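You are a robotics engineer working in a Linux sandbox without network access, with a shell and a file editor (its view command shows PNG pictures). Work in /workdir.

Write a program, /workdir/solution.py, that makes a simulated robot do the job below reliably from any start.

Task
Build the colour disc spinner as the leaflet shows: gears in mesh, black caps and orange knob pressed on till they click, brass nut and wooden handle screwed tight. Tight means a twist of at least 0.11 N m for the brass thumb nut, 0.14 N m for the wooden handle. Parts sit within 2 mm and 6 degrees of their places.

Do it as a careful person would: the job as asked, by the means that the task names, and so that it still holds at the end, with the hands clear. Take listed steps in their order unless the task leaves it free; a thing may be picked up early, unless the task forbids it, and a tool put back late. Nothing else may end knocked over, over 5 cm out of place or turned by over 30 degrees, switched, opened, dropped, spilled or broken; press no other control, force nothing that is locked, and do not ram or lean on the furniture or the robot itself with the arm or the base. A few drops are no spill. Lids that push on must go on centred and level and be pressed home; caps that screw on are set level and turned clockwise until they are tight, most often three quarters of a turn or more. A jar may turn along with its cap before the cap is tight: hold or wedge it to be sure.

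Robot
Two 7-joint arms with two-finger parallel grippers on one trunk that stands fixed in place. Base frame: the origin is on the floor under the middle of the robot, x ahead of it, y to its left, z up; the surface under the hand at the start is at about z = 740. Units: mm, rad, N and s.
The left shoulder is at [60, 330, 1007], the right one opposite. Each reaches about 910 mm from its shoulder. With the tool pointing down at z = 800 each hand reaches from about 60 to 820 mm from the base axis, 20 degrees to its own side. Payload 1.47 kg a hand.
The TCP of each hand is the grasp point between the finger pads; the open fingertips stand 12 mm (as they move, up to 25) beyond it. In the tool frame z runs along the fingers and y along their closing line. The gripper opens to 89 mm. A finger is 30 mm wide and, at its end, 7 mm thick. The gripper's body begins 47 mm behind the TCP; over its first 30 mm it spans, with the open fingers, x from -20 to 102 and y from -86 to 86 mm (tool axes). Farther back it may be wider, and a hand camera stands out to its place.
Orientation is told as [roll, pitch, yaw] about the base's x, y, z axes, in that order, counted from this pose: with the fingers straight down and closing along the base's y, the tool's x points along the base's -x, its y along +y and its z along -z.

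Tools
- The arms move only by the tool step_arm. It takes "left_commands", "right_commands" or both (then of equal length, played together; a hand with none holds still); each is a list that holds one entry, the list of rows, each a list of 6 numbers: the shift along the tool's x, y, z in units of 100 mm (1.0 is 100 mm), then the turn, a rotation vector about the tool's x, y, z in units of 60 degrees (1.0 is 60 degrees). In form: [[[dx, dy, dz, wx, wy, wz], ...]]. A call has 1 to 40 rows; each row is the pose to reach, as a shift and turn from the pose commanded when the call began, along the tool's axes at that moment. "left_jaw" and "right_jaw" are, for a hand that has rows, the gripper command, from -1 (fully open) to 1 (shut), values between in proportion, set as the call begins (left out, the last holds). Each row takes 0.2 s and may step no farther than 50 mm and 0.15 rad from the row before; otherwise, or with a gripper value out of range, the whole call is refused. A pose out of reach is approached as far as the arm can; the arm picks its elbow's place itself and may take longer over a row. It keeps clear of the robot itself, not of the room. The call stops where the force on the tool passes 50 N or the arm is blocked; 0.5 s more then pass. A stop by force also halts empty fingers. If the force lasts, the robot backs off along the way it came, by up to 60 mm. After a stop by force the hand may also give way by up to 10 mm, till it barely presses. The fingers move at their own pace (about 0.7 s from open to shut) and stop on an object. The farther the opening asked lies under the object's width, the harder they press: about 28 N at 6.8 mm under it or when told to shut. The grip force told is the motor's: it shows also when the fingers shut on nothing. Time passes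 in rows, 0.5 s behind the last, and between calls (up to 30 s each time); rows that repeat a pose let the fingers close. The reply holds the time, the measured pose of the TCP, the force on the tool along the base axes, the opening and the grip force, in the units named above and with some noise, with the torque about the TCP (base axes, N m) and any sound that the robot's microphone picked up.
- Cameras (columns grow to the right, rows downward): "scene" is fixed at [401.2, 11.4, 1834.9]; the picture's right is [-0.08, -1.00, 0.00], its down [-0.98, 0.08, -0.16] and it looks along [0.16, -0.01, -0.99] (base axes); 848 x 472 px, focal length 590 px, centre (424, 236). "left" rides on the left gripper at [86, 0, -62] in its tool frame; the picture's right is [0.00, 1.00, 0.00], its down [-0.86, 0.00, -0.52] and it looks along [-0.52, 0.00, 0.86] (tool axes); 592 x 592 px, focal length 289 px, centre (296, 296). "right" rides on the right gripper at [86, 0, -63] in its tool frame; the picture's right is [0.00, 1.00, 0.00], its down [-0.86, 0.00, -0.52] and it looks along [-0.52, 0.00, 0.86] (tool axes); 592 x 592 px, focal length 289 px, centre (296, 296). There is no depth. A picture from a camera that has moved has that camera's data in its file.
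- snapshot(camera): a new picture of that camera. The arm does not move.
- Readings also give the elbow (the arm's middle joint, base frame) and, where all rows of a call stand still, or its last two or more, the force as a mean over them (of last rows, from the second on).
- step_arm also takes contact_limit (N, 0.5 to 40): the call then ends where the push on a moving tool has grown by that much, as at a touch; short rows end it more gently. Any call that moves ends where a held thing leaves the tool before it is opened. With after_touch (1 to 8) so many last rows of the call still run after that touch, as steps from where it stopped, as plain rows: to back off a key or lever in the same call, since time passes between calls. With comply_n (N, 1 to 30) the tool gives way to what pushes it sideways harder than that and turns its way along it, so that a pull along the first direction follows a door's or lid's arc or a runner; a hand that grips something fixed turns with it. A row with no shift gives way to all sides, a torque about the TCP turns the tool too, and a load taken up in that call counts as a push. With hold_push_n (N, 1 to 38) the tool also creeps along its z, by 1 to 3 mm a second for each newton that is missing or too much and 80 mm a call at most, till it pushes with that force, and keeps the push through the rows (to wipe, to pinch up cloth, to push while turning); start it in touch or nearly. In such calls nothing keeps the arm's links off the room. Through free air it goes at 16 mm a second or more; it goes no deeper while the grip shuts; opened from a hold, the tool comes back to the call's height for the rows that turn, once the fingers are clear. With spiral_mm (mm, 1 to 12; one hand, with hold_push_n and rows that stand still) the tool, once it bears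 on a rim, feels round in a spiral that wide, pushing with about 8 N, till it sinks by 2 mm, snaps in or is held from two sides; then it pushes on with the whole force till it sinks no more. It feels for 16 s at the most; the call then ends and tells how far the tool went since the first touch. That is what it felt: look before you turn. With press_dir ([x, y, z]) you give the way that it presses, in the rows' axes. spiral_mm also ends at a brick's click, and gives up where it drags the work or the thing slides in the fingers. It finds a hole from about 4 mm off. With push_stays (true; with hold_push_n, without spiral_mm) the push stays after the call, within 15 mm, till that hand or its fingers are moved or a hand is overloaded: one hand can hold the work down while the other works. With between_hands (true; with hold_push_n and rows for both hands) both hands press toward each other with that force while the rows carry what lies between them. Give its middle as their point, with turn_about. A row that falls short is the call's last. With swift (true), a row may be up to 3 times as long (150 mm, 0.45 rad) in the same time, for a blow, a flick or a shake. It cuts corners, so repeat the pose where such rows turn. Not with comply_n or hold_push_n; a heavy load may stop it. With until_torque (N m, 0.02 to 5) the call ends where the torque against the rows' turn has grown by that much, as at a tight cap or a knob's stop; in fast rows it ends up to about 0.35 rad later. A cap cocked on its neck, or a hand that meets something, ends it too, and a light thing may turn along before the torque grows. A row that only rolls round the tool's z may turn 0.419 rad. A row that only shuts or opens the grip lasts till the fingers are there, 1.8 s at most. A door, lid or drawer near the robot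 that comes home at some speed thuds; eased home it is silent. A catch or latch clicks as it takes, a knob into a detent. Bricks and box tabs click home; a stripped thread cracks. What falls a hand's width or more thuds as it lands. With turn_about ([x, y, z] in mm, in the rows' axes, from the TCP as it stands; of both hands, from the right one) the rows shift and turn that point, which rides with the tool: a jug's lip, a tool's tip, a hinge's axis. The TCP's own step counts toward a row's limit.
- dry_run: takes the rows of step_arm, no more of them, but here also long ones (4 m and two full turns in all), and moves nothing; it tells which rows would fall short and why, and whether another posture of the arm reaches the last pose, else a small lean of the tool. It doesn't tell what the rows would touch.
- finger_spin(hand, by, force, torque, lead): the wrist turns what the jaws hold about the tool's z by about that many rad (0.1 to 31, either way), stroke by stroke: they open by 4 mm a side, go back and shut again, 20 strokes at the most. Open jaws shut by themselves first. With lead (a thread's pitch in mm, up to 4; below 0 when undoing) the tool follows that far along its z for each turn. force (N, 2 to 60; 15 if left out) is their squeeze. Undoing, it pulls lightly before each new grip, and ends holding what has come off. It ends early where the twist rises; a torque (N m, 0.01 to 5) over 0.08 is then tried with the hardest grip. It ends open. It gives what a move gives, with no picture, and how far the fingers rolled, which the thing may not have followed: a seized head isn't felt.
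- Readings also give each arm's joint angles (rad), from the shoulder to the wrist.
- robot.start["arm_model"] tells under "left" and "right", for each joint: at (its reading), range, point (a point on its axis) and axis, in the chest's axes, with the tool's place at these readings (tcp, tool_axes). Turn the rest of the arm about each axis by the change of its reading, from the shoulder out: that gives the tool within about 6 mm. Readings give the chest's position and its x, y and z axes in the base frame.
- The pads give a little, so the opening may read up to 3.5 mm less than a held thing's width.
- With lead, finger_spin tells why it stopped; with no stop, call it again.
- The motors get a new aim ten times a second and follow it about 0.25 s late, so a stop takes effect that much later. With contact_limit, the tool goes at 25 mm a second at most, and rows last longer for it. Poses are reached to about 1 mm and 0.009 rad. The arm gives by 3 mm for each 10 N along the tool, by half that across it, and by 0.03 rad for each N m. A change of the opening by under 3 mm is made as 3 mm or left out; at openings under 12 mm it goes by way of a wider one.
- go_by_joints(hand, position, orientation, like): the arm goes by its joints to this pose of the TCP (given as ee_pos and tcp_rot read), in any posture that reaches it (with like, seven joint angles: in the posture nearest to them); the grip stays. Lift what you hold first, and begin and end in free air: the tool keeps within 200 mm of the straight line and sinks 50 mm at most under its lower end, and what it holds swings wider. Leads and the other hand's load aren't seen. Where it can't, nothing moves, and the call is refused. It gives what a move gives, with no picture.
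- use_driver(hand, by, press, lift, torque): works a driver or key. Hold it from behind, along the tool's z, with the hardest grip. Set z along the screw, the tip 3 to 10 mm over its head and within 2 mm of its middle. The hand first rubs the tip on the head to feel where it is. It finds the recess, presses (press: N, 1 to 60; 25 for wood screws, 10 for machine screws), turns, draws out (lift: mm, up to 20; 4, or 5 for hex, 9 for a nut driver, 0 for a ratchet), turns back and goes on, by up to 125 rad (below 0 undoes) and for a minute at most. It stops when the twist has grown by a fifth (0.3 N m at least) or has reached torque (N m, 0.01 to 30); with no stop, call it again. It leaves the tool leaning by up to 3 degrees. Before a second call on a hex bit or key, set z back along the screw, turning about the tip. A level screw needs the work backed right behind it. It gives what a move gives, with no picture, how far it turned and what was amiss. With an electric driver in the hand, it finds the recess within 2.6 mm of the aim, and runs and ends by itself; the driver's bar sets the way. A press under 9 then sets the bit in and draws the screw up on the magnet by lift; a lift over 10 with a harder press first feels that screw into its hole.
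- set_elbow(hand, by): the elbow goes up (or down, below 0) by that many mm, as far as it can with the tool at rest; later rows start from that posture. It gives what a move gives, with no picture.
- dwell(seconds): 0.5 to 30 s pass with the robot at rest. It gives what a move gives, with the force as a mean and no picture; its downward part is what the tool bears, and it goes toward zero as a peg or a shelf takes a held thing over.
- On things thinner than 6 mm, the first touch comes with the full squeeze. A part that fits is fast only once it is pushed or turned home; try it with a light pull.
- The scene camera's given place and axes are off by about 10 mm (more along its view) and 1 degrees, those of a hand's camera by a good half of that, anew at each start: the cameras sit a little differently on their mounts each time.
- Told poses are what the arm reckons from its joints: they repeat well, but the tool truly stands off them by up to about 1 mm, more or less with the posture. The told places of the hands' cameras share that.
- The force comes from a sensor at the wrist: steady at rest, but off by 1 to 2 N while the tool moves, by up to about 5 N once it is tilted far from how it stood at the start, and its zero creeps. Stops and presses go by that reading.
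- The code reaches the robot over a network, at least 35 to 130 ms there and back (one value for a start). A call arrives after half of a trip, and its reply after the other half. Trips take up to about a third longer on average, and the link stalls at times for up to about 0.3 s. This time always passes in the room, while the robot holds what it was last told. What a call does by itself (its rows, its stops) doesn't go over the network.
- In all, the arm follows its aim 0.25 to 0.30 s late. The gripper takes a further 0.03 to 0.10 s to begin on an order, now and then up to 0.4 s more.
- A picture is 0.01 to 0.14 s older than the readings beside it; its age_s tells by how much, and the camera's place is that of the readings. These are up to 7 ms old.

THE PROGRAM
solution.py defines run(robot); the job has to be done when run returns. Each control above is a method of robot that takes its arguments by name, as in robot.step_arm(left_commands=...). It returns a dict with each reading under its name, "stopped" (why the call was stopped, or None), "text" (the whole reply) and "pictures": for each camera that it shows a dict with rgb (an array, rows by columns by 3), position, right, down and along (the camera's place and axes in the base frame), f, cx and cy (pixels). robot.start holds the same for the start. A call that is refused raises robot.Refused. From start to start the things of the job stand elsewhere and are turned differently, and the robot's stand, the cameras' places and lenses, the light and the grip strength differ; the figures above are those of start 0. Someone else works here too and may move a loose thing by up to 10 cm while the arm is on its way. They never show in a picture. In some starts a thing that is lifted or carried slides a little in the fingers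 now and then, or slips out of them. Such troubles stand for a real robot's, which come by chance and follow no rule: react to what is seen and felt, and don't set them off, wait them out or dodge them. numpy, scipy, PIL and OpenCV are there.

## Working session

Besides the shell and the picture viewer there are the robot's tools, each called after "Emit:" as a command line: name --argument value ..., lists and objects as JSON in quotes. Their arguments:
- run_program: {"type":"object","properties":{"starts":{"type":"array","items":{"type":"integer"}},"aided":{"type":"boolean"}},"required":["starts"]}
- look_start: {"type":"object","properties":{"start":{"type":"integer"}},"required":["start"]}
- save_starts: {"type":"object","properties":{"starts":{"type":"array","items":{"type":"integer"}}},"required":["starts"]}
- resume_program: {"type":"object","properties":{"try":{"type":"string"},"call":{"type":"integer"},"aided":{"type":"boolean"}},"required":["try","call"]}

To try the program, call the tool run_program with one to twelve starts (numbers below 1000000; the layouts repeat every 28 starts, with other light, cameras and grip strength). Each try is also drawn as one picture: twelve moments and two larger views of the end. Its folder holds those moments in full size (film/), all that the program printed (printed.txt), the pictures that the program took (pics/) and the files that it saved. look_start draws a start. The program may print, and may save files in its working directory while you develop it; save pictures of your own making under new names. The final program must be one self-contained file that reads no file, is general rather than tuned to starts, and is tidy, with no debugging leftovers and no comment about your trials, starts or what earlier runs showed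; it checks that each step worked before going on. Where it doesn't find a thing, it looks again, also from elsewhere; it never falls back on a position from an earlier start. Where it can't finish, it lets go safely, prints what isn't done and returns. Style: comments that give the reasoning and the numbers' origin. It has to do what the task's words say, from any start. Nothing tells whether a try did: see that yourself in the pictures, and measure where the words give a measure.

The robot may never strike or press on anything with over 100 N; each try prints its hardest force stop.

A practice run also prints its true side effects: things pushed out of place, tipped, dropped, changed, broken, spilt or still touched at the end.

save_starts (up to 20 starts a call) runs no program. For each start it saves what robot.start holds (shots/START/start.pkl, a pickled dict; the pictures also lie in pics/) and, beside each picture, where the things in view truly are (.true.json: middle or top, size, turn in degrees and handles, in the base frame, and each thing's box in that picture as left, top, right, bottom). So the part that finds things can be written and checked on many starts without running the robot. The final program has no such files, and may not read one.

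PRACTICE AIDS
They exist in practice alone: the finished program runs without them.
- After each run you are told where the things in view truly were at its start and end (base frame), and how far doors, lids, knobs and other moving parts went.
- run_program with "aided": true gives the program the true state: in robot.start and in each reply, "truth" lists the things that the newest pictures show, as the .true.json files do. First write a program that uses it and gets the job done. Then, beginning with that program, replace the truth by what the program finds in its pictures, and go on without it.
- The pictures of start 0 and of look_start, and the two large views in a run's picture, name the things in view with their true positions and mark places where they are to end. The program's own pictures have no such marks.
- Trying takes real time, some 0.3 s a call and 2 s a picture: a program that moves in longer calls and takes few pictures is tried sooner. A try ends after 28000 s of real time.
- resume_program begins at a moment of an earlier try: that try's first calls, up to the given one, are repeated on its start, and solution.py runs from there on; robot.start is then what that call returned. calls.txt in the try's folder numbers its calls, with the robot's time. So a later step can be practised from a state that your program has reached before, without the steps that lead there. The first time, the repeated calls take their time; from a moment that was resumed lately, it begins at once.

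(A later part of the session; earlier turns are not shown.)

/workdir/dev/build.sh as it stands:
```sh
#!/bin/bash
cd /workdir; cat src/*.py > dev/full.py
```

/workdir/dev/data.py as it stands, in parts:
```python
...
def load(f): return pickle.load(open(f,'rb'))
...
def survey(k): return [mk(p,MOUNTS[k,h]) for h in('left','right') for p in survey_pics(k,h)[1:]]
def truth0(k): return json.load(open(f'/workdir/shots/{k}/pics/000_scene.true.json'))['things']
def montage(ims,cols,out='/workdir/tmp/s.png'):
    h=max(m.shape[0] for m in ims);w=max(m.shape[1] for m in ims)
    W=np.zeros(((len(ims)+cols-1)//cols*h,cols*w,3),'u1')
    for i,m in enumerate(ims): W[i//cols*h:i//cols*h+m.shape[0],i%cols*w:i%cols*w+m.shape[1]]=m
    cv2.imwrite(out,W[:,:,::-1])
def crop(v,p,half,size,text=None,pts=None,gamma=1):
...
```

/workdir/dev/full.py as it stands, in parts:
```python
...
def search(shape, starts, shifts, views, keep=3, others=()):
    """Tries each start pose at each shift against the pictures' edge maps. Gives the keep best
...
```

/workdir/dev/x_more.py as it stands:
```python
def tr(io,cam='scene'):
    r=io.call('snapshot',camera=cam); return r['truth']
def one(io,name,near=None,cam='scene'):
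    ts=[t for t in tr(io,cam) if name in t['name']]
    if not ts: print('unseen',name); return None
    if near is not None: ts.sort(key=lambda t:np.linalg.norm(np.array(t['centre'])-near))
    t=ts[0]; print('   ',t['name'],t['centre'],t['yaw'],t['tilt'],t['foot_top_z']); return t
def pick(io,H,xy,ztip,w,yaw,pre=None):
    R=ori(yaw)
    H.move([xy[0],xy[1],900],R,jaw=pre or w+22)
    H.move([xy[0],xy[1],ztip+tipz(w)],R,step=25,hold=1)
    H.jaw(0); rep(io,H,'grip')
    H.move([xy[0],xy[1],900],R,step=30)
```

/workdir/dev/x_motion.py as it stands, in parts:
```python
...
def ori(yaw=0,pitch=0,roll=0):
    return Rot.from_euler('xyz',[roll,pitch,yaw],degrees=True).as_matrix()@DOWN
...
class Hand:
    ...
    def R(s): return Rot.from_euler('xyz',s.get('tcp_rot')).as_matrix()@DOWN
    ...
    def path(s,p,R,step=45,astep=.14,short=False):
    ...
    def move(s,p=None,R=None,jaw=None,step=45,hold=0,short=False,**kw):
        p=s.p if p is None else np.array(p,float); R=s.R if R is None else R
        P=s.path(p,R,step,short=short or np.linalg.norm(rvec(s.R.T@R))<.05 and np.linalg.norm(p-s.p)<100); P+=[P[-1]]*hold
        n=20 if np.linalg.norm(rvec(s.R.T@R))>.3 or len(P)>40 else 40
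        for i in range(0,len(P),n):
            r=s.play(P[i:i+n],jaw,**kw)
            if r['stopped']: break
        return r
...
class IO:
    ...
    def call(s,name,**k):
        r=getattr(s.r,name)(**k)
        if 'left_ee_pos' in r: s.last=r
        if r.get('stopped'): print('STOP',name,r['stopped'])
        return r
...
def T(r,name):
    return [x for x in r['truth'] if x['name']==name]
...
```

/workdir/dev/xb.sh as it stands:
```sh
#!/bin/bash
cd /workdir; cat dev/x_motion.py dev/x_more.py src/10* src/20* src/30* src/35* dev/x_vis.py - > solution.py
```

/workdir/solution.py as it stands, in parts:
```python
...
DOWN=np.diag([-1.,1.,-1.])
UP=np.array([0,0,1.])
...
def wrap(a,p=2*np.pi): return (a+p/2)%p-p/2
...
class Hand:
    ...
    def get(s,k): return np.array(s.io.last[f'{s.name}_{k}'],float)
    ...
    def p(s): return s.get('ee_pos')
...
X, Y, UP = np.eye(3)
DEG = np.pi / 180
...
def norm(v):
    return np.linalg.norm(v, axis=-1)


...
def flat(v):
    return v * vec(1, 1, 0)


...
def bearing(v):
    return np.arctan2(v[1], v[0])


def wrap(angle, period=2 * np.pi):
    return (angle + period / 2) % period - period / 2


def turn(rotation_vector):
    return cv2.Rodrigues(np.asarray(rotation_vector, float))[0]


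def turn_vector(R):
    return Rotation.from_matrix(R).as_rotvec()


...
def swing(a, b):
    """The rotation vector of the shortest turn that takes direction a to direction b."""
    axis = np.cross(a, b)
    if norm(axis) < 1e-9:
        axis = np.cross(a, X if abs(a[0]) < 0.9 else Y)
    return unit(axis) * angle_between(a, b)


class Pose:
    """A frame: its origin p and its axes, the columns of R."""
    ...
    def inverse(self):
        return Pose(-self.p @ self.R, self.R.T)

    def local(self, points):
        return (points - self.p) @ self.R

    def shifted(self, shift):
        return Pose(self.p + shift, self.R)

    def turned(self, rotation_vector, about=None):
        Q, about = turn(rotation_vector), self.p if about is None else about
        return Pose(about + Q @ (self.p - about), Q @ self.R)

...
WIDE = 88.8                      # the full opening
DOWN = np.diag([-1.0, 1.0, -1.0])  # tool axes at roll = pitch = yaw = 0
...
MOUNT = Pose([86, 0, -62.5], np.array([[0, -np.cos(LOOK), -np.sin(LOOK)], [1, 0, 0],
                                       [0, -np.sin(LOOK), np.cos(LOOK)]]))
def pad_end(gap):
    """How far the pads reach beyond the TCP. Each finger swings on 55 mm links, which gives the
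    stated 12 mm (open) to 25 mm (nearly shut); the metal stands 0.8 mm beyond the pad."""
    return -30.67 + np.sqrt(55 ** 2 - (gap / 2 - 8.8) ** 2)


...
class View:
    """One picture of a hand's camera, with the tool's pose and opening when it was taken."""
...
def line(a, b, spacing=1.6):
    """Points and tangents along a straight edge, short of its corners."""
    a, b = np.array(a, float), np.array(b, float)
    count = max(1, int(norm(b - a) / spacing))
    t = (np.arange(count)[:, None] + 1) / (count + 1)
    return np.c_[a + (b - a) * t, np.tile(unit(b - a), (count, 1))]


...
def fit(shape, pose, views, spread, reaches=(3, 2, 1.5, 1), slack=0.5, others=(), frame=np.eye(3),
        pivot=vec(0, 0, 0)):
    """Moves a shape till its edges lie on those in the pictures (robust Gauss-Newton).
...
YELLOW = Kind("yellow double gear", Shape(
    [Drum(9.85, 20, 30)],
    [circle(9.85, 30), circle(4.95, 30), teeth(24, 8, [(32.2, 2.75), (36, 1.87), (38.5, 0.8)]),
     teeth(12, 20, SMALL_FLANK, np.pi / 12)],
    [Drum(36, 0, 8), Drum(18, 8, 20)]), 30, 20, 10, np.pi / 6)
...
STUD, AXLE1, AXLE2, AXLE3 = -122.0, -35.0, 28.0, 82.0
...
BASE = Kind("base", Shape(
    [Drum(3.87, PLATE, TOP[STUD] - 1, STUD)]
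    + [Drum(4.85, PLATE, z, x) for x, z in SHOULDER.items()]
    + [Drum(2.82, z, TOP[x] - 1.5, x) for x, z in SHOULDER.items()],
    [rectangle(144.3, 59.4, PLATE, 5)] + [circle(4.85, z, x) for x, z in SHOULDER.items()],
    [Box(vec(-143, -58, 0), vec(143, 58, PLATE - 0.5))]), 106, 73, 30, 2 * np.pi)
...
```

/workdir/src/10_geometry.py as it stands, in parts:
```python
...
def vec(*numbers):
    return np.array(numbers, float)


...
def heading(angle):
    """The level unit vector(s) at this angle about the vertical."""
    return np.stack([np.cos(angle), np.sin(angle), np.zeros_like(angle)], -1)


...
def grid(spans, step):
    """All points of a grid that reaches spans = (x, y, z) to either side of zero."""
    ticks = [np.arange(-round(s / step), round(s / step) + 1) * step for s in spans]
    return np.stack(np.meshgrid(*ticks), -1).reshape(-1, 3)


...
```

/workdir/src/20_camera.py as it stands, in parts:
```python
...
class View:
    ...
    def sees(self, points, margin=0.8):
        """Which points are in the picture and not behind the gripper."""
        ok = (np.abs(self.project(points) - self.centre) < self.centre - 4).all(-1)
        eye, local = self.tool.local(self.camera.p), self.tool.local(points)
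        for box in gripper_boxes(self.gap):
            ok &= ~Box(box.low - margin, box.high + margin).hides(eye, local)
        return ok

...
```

View /workdir/tmp/s.png

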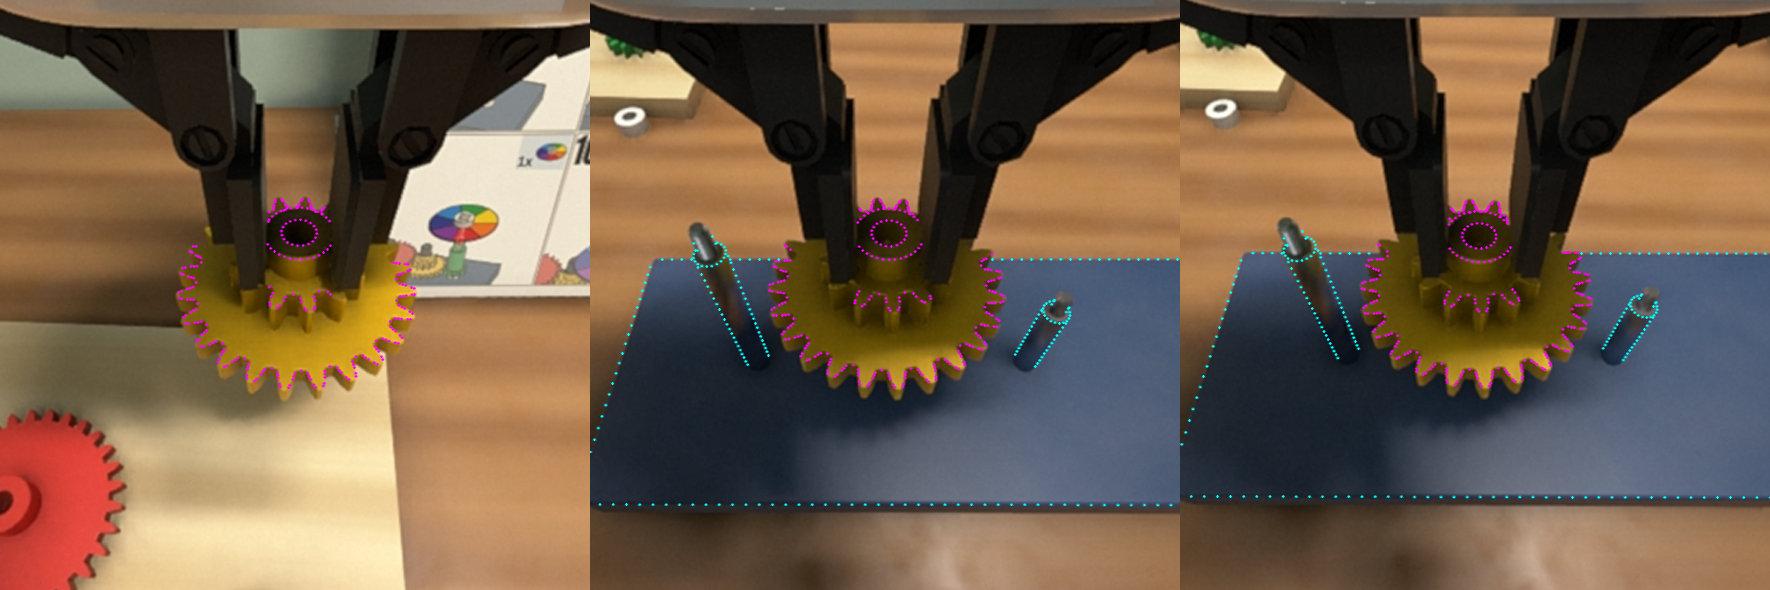

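```bash
cd /workdir; dev/xb.sh <<'EOF'
def run(robot):
    io=IO(robot); L=Hand(io,'left'); R=Hand(io,'right')
    R.move([300,-450,1000],ori(-90))
    L.move([300,28,900],ori(0));L.move([300,28,860],ori(0))
    L.move([371,-100,860],ori(0))
    cmd=np.zeros(3);p0=L.p;R0=ori(0)
    def go(path,**kw):
        nonlocal cmd
        rows=[[float(v) for v in np.r_[R0.T@np.array(d,float)/100,0,0,0]] for d in path]
        io.call('step_arm',left_commands=[rows],**kw); cmd=cmd+path[-1]; return L.p-p0-cmd
    def show(tag,E): print(tag);print(np.array(E).T.round(1))
    for nm,d in(('y',vec(0,.25,0)),('x',vec(.25,0,0)),('z',vec(0,0,.25))):
        show(nm,[go([d*s]) for s in[1]*10+[-1]*14])
    show('down/up 3',[go([vec(0,0,3)*s]) for s in[-1]*6+[1]*6+[-1]*6])
    show('down 6 limit',[go([vec(0,0,6)*s],contact_limit=5) for s in[1,1,1,-1,-1,-1,1,1,1,-1,-1,-1]])
    rng=np.random.default_rng(0);E=[]
    for i in range(10):
        d=np.r_[rng.uniform(-3,3,2),0]
        E.append(go([d+heading(k*np.pi/2)*1.6*(1-k/12) for k in range(13)]))
    show('dither',E);E=[]
    for i in range(10):
        d=np.r_[rng.uniform(-3,3,2),0]
        E.append(go([d+vec(0,3,5),d+vec(0,3,5),d+vec(0,1.5,2.5),d]))
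    show('same side',E)
    show('dwell',[(io.call('dwell',seconds=2),L.p-p0-cmd)[1] for i in range(4)])
EOF
```

```text
(no output)
```

Emit:
resume_program --try "005_start0" --call 13

```text
start 0: the program ran to its end; ended at 172 s after 130 calls; force stops 0; side effects: none; picture: runs/011_start0/film.png
truly, at the start (base frame, mm): spinner base middle [651.0, -46.0, 793.0], turned 40.0 degrees; short white spacer middle [597.0, 342.0, 761.0], turned -60.0 degrees; short white spacer middle [568.0, 200.0, 745.0], turned 140.0 degrees; tall grey spacer middle [520.0, 277.0, 750.0], turned 112.0 degrees; yellow double gear middle [758.0, 203.0, 771.0], turned -66.0 degrees; green pinion middle [649.0, 213.0, 787.0], turned 38.0 degrees; red crank gear middle [705.0, 328.0, 767.0], turned -5.0 degrees; rainbow disc middle [720.0, -298.0, 763.0], turned -90.0 degrees; black axle cap middle [529.0, -362.0, 749.0], turned -76.0 degrees; black axle cap middle [556.0, -410.0, 749.0], turned -89.0 degrees; orange crank knob middle [734.0, -466.0, 748.0], turned 103.0 degrees; brass thumb nut middle [646.0, -437.0, 763.0], turned 16.0 degrees; wooden handle middle [751.0, -392.0, 769.0], turned 60.0 degrees; gear parts board middle [695.0, 270.0, 748.0], turned -93.0 degrees; disc parts board middle [680.0, -338.0, 748.0], turned -90.0 degrees
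truly, at the end (base frame, mm): spinner base middle [371.0, 0.0, 793.0], turned 90.0 degrees; short white spacer middle [597.0, 342.0, 761.0], turned -60.0 degrees; short white spacer middle [568.0, 200.0, 745.0], turned 140.0 degrees; tall grey spacer middle [520.0, 277.0, 750.0], turned 112.0 degrees; yellow double gear middle [758.0, 203.0, 771.0], turned -66.0 degrees; green pinion middle [649.0, 213.0, 787.0], turned 38.0 degrees; red crank gear middle [705.0, 328.0, 767.0], turned -5.0 degrees; rainbow disc middle [720.0, -298.0, 763.0], turned -90.0 degrees; black axle cap middle [529.0, -362.0, 749.0], turned -76.0 degrees; black axle cap middle [556.0, -410.0, 749.0], turned -89.0 degrees; orange crank knob middle [734.0, -466.0, 748.0], turned 103.0 degrees; brass thumb nut middle [646.0, -437.0, 763.0], turned 16.0 degrees; wooden handle middle [751.0, -392.0, 769.0], turned 60.0 degrees; disc parts board middle [680.0, -338.0, 748.0], turned -90.0 degrees; blue cloth middle [661.0, -558.0, 766.0], its own corners [[783.0, -555.0, 745.0], [676.0, -595.0, 745.0], [540.0, -585.0, 764.0], [673.0, -565.0, 792.0]], 20% lying open
y
[[ 0.1  0.1  0.3  0.2  0.2  0.2  0.2  0.1  0.1  0.1  0.1  0.1  0.1 -0.1 -0.1 -0.1 -0.1 -0.1 -0.2 -0.2 -0.2 -0.2 -0.2  0. ]
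 [-0.1 -0.3  0.7  0.3  0.2 -0.2 -0.5  0.3 -0.1 -0.4 -0.1  0.2  0.4 -0.2  0.2  0.3  0.5  0.8 -0.   0.3  0.5  0.8  1.   0.2]
 [-0.1  0.  -0.1 -0.1 -0.1 -0.1 -0.1 -0.1 -0.1 -0.1 -0.1 -0.1 -0.1 -0.3 -0.3 -0.3 -0.3 -0.3 -0.1 -0.2 -0.1 -0.1 -0.1 -0.2]]
x
[[-0.2  0.5  0.1  0.  -0.4 -0.6  0.2 -0.1 -0.4 -0.5 -0.4  0.   0.1  0.4 -0.4  0.2  0.4  0.7 -0.5  0.   0.1  0.5  0.6 -0.1]
 [ 0.3  0.3  0.2  0.2  0.2  0.2  0.3  0.2  0.2  0.3  0.2  0.2  0.2  0.2  0.3  0.5  0.5  0.5  0.4  0.5  0.5  0.5  0.5  0.2]
 [-0.3 -0.1 -0.2 -0.1 -0.1 -0.1 -0.1 -0.2 -0.1 -0.1 -0.2 -0.1 -0.1 -0.1 -0.3 -0.4 -0.4 -0.4 -0.3 -0.3 -0.3 -0.3 -0.3 -0.2]]
z
[[ 0.   0.   0.1  0.2  0.2  0.2  0.2  0.3  0.3  0.3  0.3  0.3  0.3  0.3  0.3  0.3  0.3  0.3  0.1  0.1  0.1  0.1  0.1  0.2]
 [ 0.3  0.3  0.8  0.7  0.7  0.7  0.7  0.7  0.7  0.7  0.7  0.7  0.7  0.8  0.7  0.7  0.7  0.7  0.8  0.8  0.8  0.8  0.8  0.8]
 [-0.4 -0.7 -0.4 -0.2 -0.5 -0.8 -1.  -0.3 -0.6 -0.9 -0.6 -0.4 -0.1 -0.8 -0.4 -0.2  0.1  0.3 -0.8 -0.4 -0.1  0.1  0.4 -0.4]]
down/up 3
[[ 0.1  0.4 -0.1 -0.1  0.   0.   0.   0.1  0.   0.2 -0.1  0.8  0.6  0.6  0.3  0.6  0.7  0.4]
 [ 0.3  0.5  0.6  0.5  0.6  0.6  0.6  0.4  0.4  0.2  0.4  0.6  0.6  0.6  0.6  0.6  0.4  0.9]
 [ 0.3 -0.6  0.2  0.  -0.1  0.2  0.6  0.4 -0.1  0.3  0.3  0.4  0.1  0.  -0.1 -0.2 -0.6 -0.4]]
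down 6 limit
[[ 0.4  0.3  0.   0.4  0.5  0.8  0.5  0.8  0.3  0.6 -0.3  0.3]
 [ 0.7  0.4  1.   0.6  0.9  0.4  0.8  0.9  0.4  0.4  0.1  0.7]
 [-0.2  0.2  0.  -0.3 -0.2 -0.2 -0.5  0.1 -0.1 -0.2 -0.1 -0.5]]
dither
[[ 0.8  0.5  0.2  0.3  0.1  0.7  0.2  0.3  0.3  0.6]
 [ 0.8  0.8  0.9  0.7 -0.1  0.5  1.   0.4 -0.2  0.4]
 [-0.1  0.1  0.3  0.1 -0.1  0.  -0.3 -0.3 -0.1 -0.2]]
same side
[[ 0.7  0.1 -0.   0.6  0.2  0.8  0.1  0.5  0.1  0.7]
 [ 0.1  0.6 -0.2  0.1  0.1  0.7  0.1  0.4  0.3 -0.2]
 [ 0.4  0.  -0.3 -0.1 -0.4  0.3 -0.1  0.   0.2  0.4]]
dwell
[[0.7 0.7 0.7 0.7]
 [0.  0.  0.  0. ]
 [0.5 0.5 0.5 0.5]]
```

```bash
cd /workdir; cat $(ls -d runs/0*|tail -1)/printed.txt | cut -c1-260
```

```text
y
[[ 0.1  0.1  0.3  0.2  0.2  0.2  0.2  0.1  0.1  0.1  0.1  0.1  0.1 -0.1 -0.1 -0.1 -0.1 -0.1 -0.2 -0.2 -0.2 -0.2 -0.2  0. ]
 [-0.1 -0.3  0.7  0.3  0.2 -0.2 -0.5  0.3 -0.1 -0.4 -0.1  0.2  0.4 -0.2  0.2  0.3  0.5  0.8 -0.   0.3  0.5  0.8  1.   0.2]
 [-0.1  0.  -0.1 -0.1 -0.1 -0.1 -0.1 -0.1 -0.1 -0.1 -0.1 -0.1 -0.1 -0.3 -0.3 -0.3 -0.3 -0.3 -0.1 -0.2 -0.1 -0.1 -0.1 -0.2]]
x
[[-0.2  0.5  0.1  0.  -0.4 -0.6  0.2 -0.1 -0.4 -0.5 -0.4  0.   0.1  0.4 -0.4  0.2  0.4  0.7 -0.5  0.   0.1  0.5  0.6 -0.1]
 [ 0.3  0.3  0.2  0.2  0.2  0.2  0.3  0.2  0.2  0.3  0.2  0.2  0.2  0.2  0.3  0.5  0.5  0.5  0.4  0.5  0.5  0.5  0.5  0.2]
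 [-0.3 -0.1 -0.2 -0.1 -0.1 -0.1 -0.1 -0.2 -0.1 -0.1 -0.2 -0.1 -0.1 -0.1 -0.3 -0.4 -0.4 -0.4 -0.3 -0.3 -0.3 -0.3 -0.3 -0.2]]
z
[[ 0.   0.   0.1  0.2  0.2  0.2  0.2  0.3  0.3  0.3  0.3  0.3  0.3  0.3  0.3  0.3  0.3  0.3  0.1  0.1  0.1  0.1  0.1  0.2]
 [ 0.3  0.3  0.8  0.7  0.7  0.7  0.7  0.7  0.7  0.7  0.7  0.7  0.7  0.8  0.7  0.7  0.7  0.7  0.8  0.8  0.8  0.8  0.8  0.8]
 [-0.4 -0.7 -0.4 -0.2 -0.5 -0.8 -1.  -0.3 -0.6 -0.9 -0.6 -0.4 -0.1 -0.8 -0.4 -0.2  0.1  0.3 -0.8 -0.4 -0.1  0.1  0.4 -0.4]]
down/up 3
[[ 0.1  0.4 -0.1 -0.1  0.   0.   0.   0.1  0.   0.2 -0.1  0.8  0.6  0.6  0.3  0.6  0.7  0.4]
 [ 0.3  0.5  0.6  0.5  0.6  0.6  0.6  0.4  0.4  0.2  0.4  0.6  0.6  0.6  0.6  0.6  0.4  0.9]
 [ 0.3 -0.6  0.2  0.  -0.1  0.2  0.6  0.4 -0.1  0.3  0.3  0.4  0.1  0.  -0.1 -0.2 -0.6 -0.4]]
down 6 limit
[[ 0.4  0.3  0.   0.4  0.5  0.8  0.5  0.8  0.3  0.6 -0.3  0.3]
 [ 0.7  0.4  1.   0.6  0.9  0.4  0.8  0.9  0.4  0.4  0.1  0.7]
 [-0.2  0.2  0.  -0.3 -0.2 -0.2 -0.5  0.1 -0.1 -0.2 -0.1 -0.5]]
dither
[[ 0.8  0.5  0.2  0.3  0.1  0.7  0.2  0.3  0.3  0.6]
 [ 0.8  0.8  0.9  0.7 -0.1  0.5  1.   0.4 -0.2  0.4]
 [-0.1  0.1  0.3  0.1 -0.1  0.  -0.3 -0.3 -0.1 -0.2]]
same side
[[ 0.7  0.1 -0.   0.6  0.2  0.8  0.1  0.5  0.1  0.7]
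 [ 0.1  0.6 -0.2  0.1  0.1  0.7  0.1  0.4  0.3 -0.2]
 [ 0.4  0.  -0.3 -0.1 -0.4  0.3 -0.1  0.   0.2  0.4]]
dwell
[[0.7 0.7 0.7 0.7]
 [0.  0.  0.  0. ]
 [0.5 0.5 0.5 0.5]]
```

```bash
cd /workdir
cat > src/50_hand.py <<'EOF'


# ---------------------------------------------------------------------------------------------
# Moving a hand
# ---------------------------------------------------------------------------------------------

class Trouble(Exception):
    """A step did not work out; the message says what was seen or felt."""


def attitude(yaw, lean=0.0):
    """Tool axes with the fingers down. At yaw 0 the camera is on the robot's side of the hand;
    lean swings the fingers toward the heading yaw, which lowers the camera (below 0: raises it)."""
    return turn(UP * yaw) @ turn(-Y * lean) @ DOWN


def swing_and_yaw(R):
    """Splits tool axes into a yaw and, after it, the shortest swing away from straight down."""
    lean = swing(-UP, R[:, 2])
    return lean, bearing((turn(-lean) @ R @ DOWN)[:, 0])


class Link:
    """The robot, and its newest readings."""

    def __init__(self, robot):
        self.robot, self.readings = robot, robot.start

    def call(self, name, **arguments):
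        try:
            reply = getattr(self.robot, name)(**arguments)
        except self.robot.Refused as refusal:
            raise Trouble(f"{name} was refused: {refusal}") from refusal
        if "left_ee_pos" in reply:
            self.readings = reply
        return reply


class Hand:
    def __init__(self, link, name):
        self.link, self.name, self.side = link, name, 1 if name == "left" else -1
        self.shoulder = vec(60, 330 * self.side, 1007)
        self.mount = MOUNT
        # Rows count from the commanded pose, and the arm settles some 0.3 mm off that, anew at
        # each move. So the commanded pose is tracked (aim), and readings only nudge it.
        self.aim, self.doubt = self.pose, 1.0

    def reading(self, key):
        return np.array(self.link.readings[f"{self.name}_{key}"], float)

    @property
    def pose(self):
        return Pose(self.reading("ee_pos"),
                    Rotation.from_euler("xyz", self.reading("tcp_rot")).as_matrix() @ DOWN)

    @property
    def gap(self):
        return float(self.reading("finger_gap"))

    @property
    def force(self):
        return self.reading("contact_force")

    def rows(self, poses):
        R = self.aim.R
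        return {f"{self.name}_commands": [[
            np.r_[self.aim.local(q.p) / 100, turn_vector(R.T @ q.R) / (60 * DEG)].tolist()
            for q in poses]]}

    def play(self, poses, gap=None, **options):
        """One step_arm call through these poses. Gives why it was stopped, or None."""
        if gap is not None:
            options[f"{self.name}_jaw"] = float(np.clip(1 - 2 * gap / WIDE, -1, 1))
        stopped = self.link.call("step_arm", **self.rows(poses), **options)["stopped"]
        goal, reached = poses[-1], self.pose
        off, askew = reached.p - goal.p, turn_vector(reached.R @ goal.R.T)
        if stopped or "hold_push_n" in options or norm(off) > 4 or norm(askew) > 2 * DEG:
            self.aim, self.doubt = reached, 1.0
        elif norm(goal.p - self.aim.p) > 1:
            self.doubt += (norm(goal.p - self.aim.p) / 150) ** 2 + 0.02
            gain = self.doubt / (self.doubt + 1)
            self.aim, self.doubt = goal.shifted(gain * off).turned(gain * askew), gain
        else:
            self.aim = goal
        return stopped

    def azimuth(self, p):
        return bearing(p - self.shoulder)

    def path(self, start, goal, step=48.0, wrist=None):
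        """Poses on the straight line. The last joint can't pass the yaw at which the camera faces
        the shoulder, so given that joint's angle at the start (wrist), the yaw goes the way round
        that stays within its range; otherwise it goes the shorter way."""
        (lean0, yaw0), (lean1, yaw1) = swing_and_yaw(start.R), swing_and_yaw(goal.R)
        if wrist is None:
            yaw1 = yaw0 + wrap(yaw1 - yaw0)
        else:
            near = self.azimuth(start.p) + np.pi + self.side * wrist
            middle = self.azimuth(goal.p) + np.pi
            yaw0, yaw1 = near + wrap(yaw0 - near), middle + wrap(yaw1 - middle)
        count = int(np.ceil(max(norm(goal.p - start.p) / step, 1,
                                np.hypot(yaw1 - yaw0, norm(lean1 - lean0)) / 0.1,)))
        return [Pose(start.p + (goal.p - start.p) * t,
                     turn(lean0 + (lean1 - lean0) * t) @ attitude(yaw0 + (yaw1 - yaw0) * t))
                for t in np.arange(1, count + 1) / count]

    def follow(self, poses, gap=None, **options):
        """Plays a path of any length, in calls that each turn by less than half a turn."""
        while poses:
            count = 1
            while (count < min(len(poses), 40)
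                   and norm(turn_vector(self.aim.R.T @ poses[count].R)) < 2.6):
                count += 1
            stopped = self.play(poses[:count], gap, **options)
            if stopped:
                return stopped
            poses = poses[count:]
        return None

    def move(self, goal, gap=None, step=48.0, **options):
        return self.follow(self.path(self.aim, goal, step), gap, **options)

    def shift(self, by, gap=None, step=48.0, **options):
        return self.move(self.aim.shifted(by), gap, step, **options)

    def set_gap(self, gap):
        self.play([self.aim], gap)

    def look(self):
        picture = self.link.call("snapshot", camera=self.name)["pictures"][self.name]
        return View(picture, self.pose, self.gap, self.mount)
EOF
dev/build.sh
cat > dev/x2.py <<'EOF'
import pickle
np.set_printoptions(precision=2,suppress=True,linewidth=200)
MNT={'left':Pose(MOUNT.p+vec(3.34,5.35,-13.97),MOUNT.R@turn(vec(.13,.23,-.12)*DEG)),'right':Pose(MOUNT.p+vec(5.28,2.46,5.42),MOUNT.R@turn(vec(-.06,-.17,-.46)*DEG))}
def setup(robot):
    k=Link(robot);L,R=Hand(k,'left'),Hand(k,'right');L.mount=MNT['left'];R.mount=MNT['right'];return k,L,R
def fly(H,p,yaw,lean=0,gap=None): return H.follow(H.path(H.aim,Pose(p,attitude(yaw*DEG,lean*DEG)),wrist=H.reading('joint angles')[6]),gap)
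def snap(H,name=None):
    r=H.link.call('snapshot',camera=H.name);pic=dict(r['pictures'][H.name]);v=View(pic,H.pose,H.gap,H.mount);v.truth=r.get('truth')
    if name:
        pic.update(p=H.pose.p,R=H.pose.R,gap=H.gap,hand=H.name,truth=v.truth);pickle.dump(pic,open(name+'.pkl','wb'));cv2.imwrite(name+'.png',pic['rgb'][:,:,::-1])
    return v
def one(k,name,near=None,cam='scene',ts=None):
    ts=[t for t in (ts or k.call('snapshot',camera=cam)['truth']) if name in t['name']]
    if not ts: print('unseen',name); return None
    if near is not None: ts.sort(key=lambda t:norm(np.array(t['centre'])-near))
    t=ts[0]; print('   ',t['name'],t['centre'],t['yaw'],t['tilt'],t['foot_top_z']); return t
def tpose(t,off=0): return Pose(vec(*t['centre'][:2],t['foot_top_z'][0]),turn(UP*(t['yaw']+off)*DEG))
def note(H):
    r=H.link.readings;s=r.get('stopped') or ''
    return ('touch' if 'changed by as much' in s else s[:200]),[l[:250] for l in r['text'].split('\n') if not l.startswith(('left_','right_','chest','time')) and 'joints allow' not in l and l!=s]
def rp(H,tag): print(f"{tag}: t={H.link.readings['time']} p={H.pose.p} rot={H.reading('tcp_rot')/DEG} gap={H.gap} F={H.force} T={H.reading('ft_torque')} j7={H.reading('joint angles')[6]} {note(H)}",flush=True)
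def pick(H,xy,ztip,w,yaw,pre=None):
    fly(H,[xy[0],xy[1],900],yaw,gap=pre or w+22)
    H.move(Pose([xy[0],xy[1],ztip+pad_end(w)+.8],H.aim.R),step=25);H.set_gap(0);rp(H,'grip');H.move(Pose([xy[0],xy[1],900],H.aim.R),step=30)
def inhand(K,G,v,span=(3,0,6)):
    S=[v.tool@G.turned(UP*a,G.p) for a in (np.arange(-7,8)*2*DEG if K.period else [0])]
    c=search(K.shape,S,grid(span,1)@v.tool.R.T,[v])
    F=max((fit(K.shape,p,[v],[2,.2,2,.005,.02,.1],(2,1.5,1),frame=v.tool.R,slack=.1,pivot=v.tool.inverse().p*0+UP*(K.height-5)) for p in c),key=lambda f:f.score)
    return v.tool.inverse()@F.pose,F.score
def fitbase(B,V,others=()): return fit(BASE.shape,B,V,[3,3,.01,1e-4,1e-4,.05],(5,3,2,1.5,1),others=others,slack=.1).pose
EOF
cat > dev/xb.sh <<'EOF'
#!/bin/bash
cd /workdir; cat src/[1-5]* dev/x2.py - > solution.py
EOF
dev/xb.sh <<'EOF'
def run(robot):
    k,L,R=setup(robot)
    fly(R,[300,-450,1000],-90)
    B=tpose(one(k,'spinner base'))
    t=one(k,'yellow'); fly(L,[t['centre'][0],t['centre'][1],900],0); t=one(k,'yellow',cam='left')
    pick(L,t['centre'],t['foot_top_z'][1]-9,20,0)
    v=snap(L); G=v.tool.inverse()@tpose(one(k,'yellow',ts=v.truth)); G,s=inhand(YELLOW,G,v)
    fly(L,[371,28,900],0)
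    def at(p):
        R_=turn(swing(attitude(0)@G.axis,UP))@attitude(0); return Pose(p-R_@G.p,R_)
    def rel(): return (L.pose@G).p-B@vec(AXLE2,0,63)
    rng=np.random.default_rng(1)
    for n,method in enumerate('ABC'*9):
        L.move(at(B@vec(AXLE2,0,77)))
        v=snap(L,f'v{n}'); G,s=inhand(YELLOW,G,v); B=fitbase(B,[v],[(YELLOW.shape,v.tool@G)])
        off=heading(rng.uniform(0,6.3))*.6; a=B@vec(AXLE2,0,63)
        L.move(at(a+off+2*UP),step=6); e0=rel()
        st=L.move(at(a+off-5*UP),step=2,contact_limit=2.5); e1=rel(); T0=L.aim; c=(T0@G).p; P=[]; o=''
        if st:
            T0=T0.shifted(flat(a-c));c=(T0@G).p
            if method=='A': P=[T0.shifted(heading(np.sqrt(i/39)*2*np.pi*4)*1.4*np.sqrt(i/39)) for i in range(40)]
            if method=='B':
                for i in range(40):
                    u=heading(i*2*np.pi/10);P.append(T0.turned(np.cross(UP,u)*2.5*DEG*min(1,(i+1)/3,(39-i)/3),c).shifted(u*1.3*(1-i/44)))
            if method=='C':
                for i in range(40):
                    u=heading(i//5*2.4);ph=i%5
                    P.append(T0.turned(np.cross(UP,u)*3*DEG*(1,1,1,1,0)[ph],c).shifted(u*(1.2,.5,-.2,-.7,0)[ph]))
            L.play(P,hold_push_n=4); o=f'{rel()} F={L.force} {note(L)}'
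        print(method,'B',B.p[:2],'G',G.p,round(s,2),'off',off[:2],'e0',e0,'e1',e1,o,flush=True)
        L.move(L.aim.shifted(UP*(12-rel()[2])),step=8)
EOF
```

```text
(no output)
```

Emit:
resume_program --try "005_start0" --call 13 --aided true

```text
start 0: the program ran to its end; ended at 261 s after 156 calls; force stops 0; side effects: sp double is still touched; picture: runs/012_start0/film.png
truly, at the start (base frame, mm): spinner base middle [651.0, -46.0, 793.0], turned 40.0 degrees; short white spacer middle [597.0, 342.0, 761.0], turned -60.0 degrees; short white spacer middle [568.0, 200.0, 745.0], turned 140.0 degrees; tall grey spacer middle [520.0, 277.0, 750.0], turned 112.0 degrees; yellow double gear middle [758.0, 203.0, 771.0], turned -66.0 degrees; green pinion middle [649.0, 213.0, 787.0], turned 38.0 degrees; red crank gear middle [705.0, 328.0, 767.0], turned -5.0 degrees; rainbow disc middle [720.0, -298.0, 763.0], turned -90.0 degrees; black axle cap middle [529.0, -362.0, 749.0], turned -76.0 degrees; black axle cap middle [556.0, -410.0, 749.0], turned -89.0 degrees; orange crank knob middle [734.0, -466.0, 748.0], turned 103.0 degrees; brass thumb nut middle [646.0, -437.0, 763.0], turned 16.0 degrees; wooden handle middle [751.0, -392.0, 769.0], turned 60.0 degrees; gear parts board middle [695.0, 270.0, 748.0], turned -93.0 degrees; disc parts board middle [680.0, -338.0, 748.0], turned -90.0 degrees
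truly, at the end (base frame, mm): spinner base middle [377.0, 1.0, 793.0], turned 88.0 degrees; short white spacer middle [597.0, 342.0, 761.0], turned -60.0 degrees; short white spacer middle [568.0, 200.0, 745.0], turned 140.0 degrees; tall grey spacer middle [520.0, 277.0, 750.0], turned 112.0 degrees; yellow double gear middle [378.0, 29.0, 831.0], turned -72.0 degrees; green pinion middle [649.0, 213.0, 787.0], turned 38.0 degrees; red crank gear middle [705.0, 328.0, 767.0], turned -5.0 degrees; rainbow disc middle [720.0, -298.0, 763.0], turned -90.0 degrees; black axle cap middle [529.0, -362.0, 749.0], turned -76.0 degrees; black axle cap middle [556.0, -410.0, 749.0], turned -89.0 degrees; orange crank knob middle [734.0, -466.0, 748.0], turned 103.0 degrees; brass thumb nut middle [646.0, -437.0, 763.0], turned 16.0 degrees; wooden handle middle [751.0, -392.0, 769.0], turned 60.0 degrees; gear parts board middle [695.0, 270.0, 748.0], turned -93.0 degrees; blue cloth middle [661.0, -558.0, 766.0], its own corners [[783.0, -555.0, 745.0], [676.0, -595.0, 745.0], [540.0, -585.0, 764.0], [673.0, -565.0, 792.0]], 20% lying open
e0 [-0.66  0.05  1.97] e1 [-0.16 -0.06 -4.93] 
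C B [372.29   0.43] G [ 1.57 -0.08 46.25] 0.73 off [-0.57 -0.19] e0 [-0.53 -0.12  1.84] e1 [-0.24 -0.12 -4.66] 
A B [372.24   0.19] G [ 1.59 -0.07 46.2 ] 0.7 off [0.59 0.1 ] e0 [ 0.77 -0.17  1.58] e1 [ 0.87 -0.57 -0.12] [  0.44   0.3  -40.42] F=[-4.3 -0.6  0.9] ('', [])
B B [373.26   0.51] G [ 1.62 -0.06 46.16] 0.72 off [ 0.02 -0.6 ] e0 [ 0.21 -0.45  1.22] e1 [ 0.71 -0.59 -0.08] [  0.27   0.15 -27.38] F=[-2.5  0.5 -1.4] ('', [])
C B [373.33   0.45] G [ 2.01  0.03 45.99] 0.73 off [-0.58 -0.15] e0 [ 0.23 -0.28  1.48] e1 [-0.27 -0.38 -1.02] [  1.32   0.19 -28.42] F=[-0.8  0.6 -0.9] ('', [])
A B [374.23   0.72] G [ 2.23 -0.04 45.93] 0.73 off [-0.29  0.52] e0 [-0.53  0.13  1.82] e1 [-0.13  0.33 -5.18] 
B B [374.35   0.7 ] G [ 2.24 -0.09 45.96] 0.72 off [ 0.15 -0.58] e0 [-0.45 -0.99  1.49] e1 [ 0.05 -0.39 -0.11] [ -0.04   0.13 -15.91] F=[-2.9  0.5  0.3] ('', [])
C B [374.3    0.58] G [ 2.21 -0.08 46.01] 0.74 off [-0.2   0.57] e0 [-0.11  0.26  1.65] e1 [-0.09  0.58 -5.05] 
A B [374.31   0.83] G [ 2.19 -0.11 45.99] 0.74 off [-0.58  0.17] e0 [0.16 0.39 1.87] e1 [-0.19  0.19 -5.03] 
B B [374.37   0.55] G [ 2.19 -0.12 45.99] 0.74 off [0.4  0.45] e0 [0.26 0.95 1.56] e1 [ 0.06  0.35 -5.14] 
C B [374.29   0.81] G [ 2.24 -0.12 45.92] 0.74 off [-0.49  0.34] e0 [-0.56  0.5   2.04] e1 [-0.16  0.4  -4.86] 
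A B [374.48   0.53] G [ 2.21 -0.11 45.91] 0.74 off [0.17 0.58] e0 [0.51 0.67 2.35] e1 [-0.18  0.36 -4.86] 
B B [374.44   0.73] G [ 2.2  -0.1  45.91] 0.75 off [-0.05  0.6 ] e0 [0.29 0.51 1.54] e1 [-0.11  0.12 -5.16] 
C B [374.27   0.72] G [ 1.98 -0.1  46.2 ] 0.74 off [ 0.01 -0.6 ] e0 [ 0.12 -0.68  1.57] e1 [ 0.32 -0.97 -0.33] [  0.74   0.21 -27.74] F=[-2.9 -0.1  0.4] ('', [])
A B [374.8    0.91] G [ 2.39 -0.13 45.91] 0.74 off [-0.12  0.59] e0 [0.21 0.55 1.43] e1 [0.36 0.41 0.03] [  1.33   0.05 -31.27] F=[-4.2  0.   0.6] ('', [])
B B [376.43   0.9 ] G [ 2.35 -0.14 45.96] 0.73 off [-0.6   0.05] e0 [-0.2   0.51  2.09] e1 [-0.4   0.42 -5.31] 
C B [376.12   0.83] G [ 2.33 -0.12 45.96] 0.73 off [ 0.6  -0.06] e0 [ 0.48 -0.2   1.59] e1 [ 0.88 -0.1  -0.11] [  1.54   0.17 -27.11] F=[-1.5  0.4 -0.5] ('', [])
A B [377.19   1.24] G [ 2.65 -0.11 45.94] 0.73 off [ 0.58 -0.13] e0 [ 0.31 -0.45  2.4 ] e1 [ 0.01 -0.25 -4.9 ] 
B B [377.35   0.98] G [ 2.49 -0.11 46.15] 0.72 off [-0.09 -0.59] e0 [-0.43 -0.62  1.4 ] e1 [-0.33 -0.02 -5.7 ] 
C B [377.54   1.  ] G [ 2.39 -0.12 46.26] 0.73 off [-0.58 -0.16] e0 [-0.65 -0.09  1.79] e1 [-0.35  0.11 -5.31]
```

```bash
cd /workdir; cat $(ls -d runs/0*|tail -1)/printed.txt | cut -c1-200 | head -22
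```

```text
    spinner base [371.0, 0.0, 793.0] 90.0 0 [740.0, 846.0]
    yellow double gear [758.0, 203.0, 771.0] -66.0 0 [756.0, 786.0]
    yellow double gear [758.0, 203.0, 771.0] -66.0 0 [756.0, 786.0]
grip: t=34.6 p=[757.3 203.6 802.4] rot=[0.   0.   0.17] gap=19.6 F=[ 0.1 -0.2  1.3] T=[ 0.01 -0.03  0.  ] j7=-3.023 ('', [])
    yellow double gear [756.0, 204.0, 868.0] -66.0 0 [853.0, 883.0]
A B [371.88   0.07] G [ 0.24 -0.07 46.5 ] 0.76 off [-0.6  -0.05] e0 [-0.84  0.36  2.  ] e1 [-0.64 -0.34 -5.2 ] 
B B [371.39   0.06] G [ 0.21 -0.08 46.59] 0.74 off [ 0.57 -0.17] e0 [-0.28 -0.34  1.31] e1 [ 0.22 -0.15 -5.69] 
C B [371.38   0.3 ] G [ 0.31 -0.07 46.47] 0.76 off [0.37 0.47] e0 [0.   0.72 1.73] e1 [-0.1   0.53 -0.17] [  0.2    0.22 -35.57] F=[-1.7 -0.4 -0.4] ('', [])
A B [371.85   0.36] G [ 1.01 -0.3  46.22] 0.7 off [ 0.57 -0.18] e0 [0.05 0.37 1.77] e1 [ 0.35  0.27 -0.03] [  0.31  -0.63 -26.23] F=[-3.8  0.3  0.4] ('', [])
B B [372.06   0.21] G [ 1.23 -0.34 46.08] 0.72 off [-0.23  0.55] e0 [0.14 0.07 1.51] e1 [ 0.09  0.29 -0.09] [  0.45  -0.09 -29.39] F=[-2.3 -2.3  0.1] ('', [])
C B [372.32   0.37] G [ 1.54 -0.16 46.26] 0.72 off [-0.53  0.27] e0 [-0.5   0.71  1.92] e1 [-0.3   0.31 -5.08] 
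A B [372.28   0.47] G [ 1.65 -0.11 46.17] 0.72 off [ 0.29 -0.53] e0 [-0.03  0.    1.81] e1 [ 0.07 -0.3  -5.19] 
B B [372.4    0.75] G [ 1.52 -0.1  46.32] 0.73 off [-0.51  0.32] e0 [-0.66  0.05  1.97] e1 [-0.16 -0.06 -4.93] 
C B [372.29   0.43] G [ 1.57 -0.08 46.25] 0.73 off [-0.57 -0.19] e0 [-0.53 -0.12  1.84] e1 [-0.24 -0.12 -4.66] 
A B [372.24   0.19] G [ 1.59 -0.07 46.2 ] 0.7 off [0.59 0.1 ] e0 [ 0.77 -0.17  1.58] e1 [ 0.87 -0.57 -0.12] [  0.44   0.3  -40.42] F=[-4.3 -0.6  0.9] ('', [])
B B [373.26   0.51] G [ 1.62 -0.06 46.16] 0.72 off [ 0.02 -0.6 ] e0 [ 0.21 -0.45  1.22] e1 [ 0.71 -0.59 -0.08] [  0.27   0.15 -27.38] F=[-2.5  0.5 -1.4] ('', [])
C B [373.33   0.45] G [ 2.01  0.03 45.99] 0.73 off [-0.58 -0.15] e0 [ 0.23 -0.28  1.48] e1 [-0.27 -0.38 -1.02] [  1.32   0.19 -28.42] F=[-0.8  0.6 -0.9] ('', [])
A B [374.23   0.72] G [ 2.23 -0.04 45.93] 0.73 off [-0.29  0.52] e0 [-0.53  0.13  1.82] e1 [-0.13  0.33 -5.18] 
B B [374.35   0.7 ] G [ 2.24 -0.09 45.96] 0.72 off [ 0.15 -0.58] e0 [-0.45 -0.99  1.49] e1 [ 0.05 -0.39 -0.11] [ -0.04   0.13 -15.91] F=[-2.9  0.5  0.3] ('', [])
C B [374.3    0.58] G [ 2.21 -0.08 46.01] 0.74 off [-0.2   0.57] e0 [-0.11  0.26  1.65] e1 [-0.09  0.58 -5.05] 
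A B [374.31   0.83] G [ 2.19 -0.11 45.99] 0.74 off [-0.58  0.17] e0 [0.16 0.39 1.87] e1 [-0.19  0.19 -5.03] 
B B [374.37   0.55] G [ 2.19 -0.12 45.99] 0.74 off [0.4  0.45] e0 [0.26 0.95 1.56] e1 [ 0.06  0.35 -5.14] 
```

```bash
cd /workdir
cat > tmp/t2.py <<'EOF'
import sys; sys.path.insert(0,'/workdir/dev')
from data import *
N={}
for k in range(28):
    for f in glob.glob(f'shots/{k}/pics/*.true.json'):
        for t in json.load(open(f))['things']: N.setdefault(t['name'],{})[k]=t
for n in N:
    if any(s in n for s in('tray','leaf','instr','card','stand','shirt','cloth')):
        print(n,len(N[n]));
        for k in list(N[n])[:4]: print('  ',k,{a:b for a,b in N[n][k].items() if a in('centre','size','yaw','tilt','foot_top_z')})
print(list(N))
ims=[]
for k,nm in((0,'knob'),(2,'knob'),(7,'knob'),(9,'nut'),(11,'cap'),(4,'handle'),(6,'handle'),(10,'knob'),(27,'nut'),(6,'white'),(5,'yellow'),(22,'red'),(11,'disc'),(4,'green'),(7,'white'),(22,'white')):
    V=survey(k);ts=[t for t in truth0(k) if nm in t['name']]
    t=max(ts,key=lambda t:-t['centre'][1] if nm=='cap' else t['centre'][0] if k==7 else t['tilt']);c=np.array(t['centre']);P=c+grid((20,20,0),20)
    v=min(V,key=lambda v:norm(v.camera.p-c)+1000*(~v.sees(P)).sum())
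    ims.append(crop(v,c,110,440,f"{k} {t['centre']} {t['tilt']}",gamma=.7))
montage(ims,4)
EOF
timeout 300 python3 tmp/t2.py
```

```text
blue cloth 6
   2 {'centre': [661.0, -558.0, 766.0]}
   16 {'centre': [661.0, -608.0, 766.0]}
   19 {'centre': [611.0, -558.0, 766.0]}
   20 {'centre': [611.0, -558.0, 766.0]}
orange t-shirt 1
   12 {'centre': [645.0, 555.0, 746.0]}
spinner leaflet 1
   26 {'centre': [910.0, -138.0, 873.0], 'size': [420.0, 193.0, 265.0], 'yaw': -90.0, 'tilt': 0, 'foot_top_z': [740.0, 1005.0]}
['spinner base', 'short white spacer', 'tall grey spacer', 'yellow double gear', 'green pinion', 'red crank gear', 'rainbow disc', 'black axle cap', 'orange crank knob', 'brass thumb nut', 'wooden handle', 'gear parts board', 'disc parts board', 'blue cloth', 'orange t-shirt', 'spinner leaflet']
```

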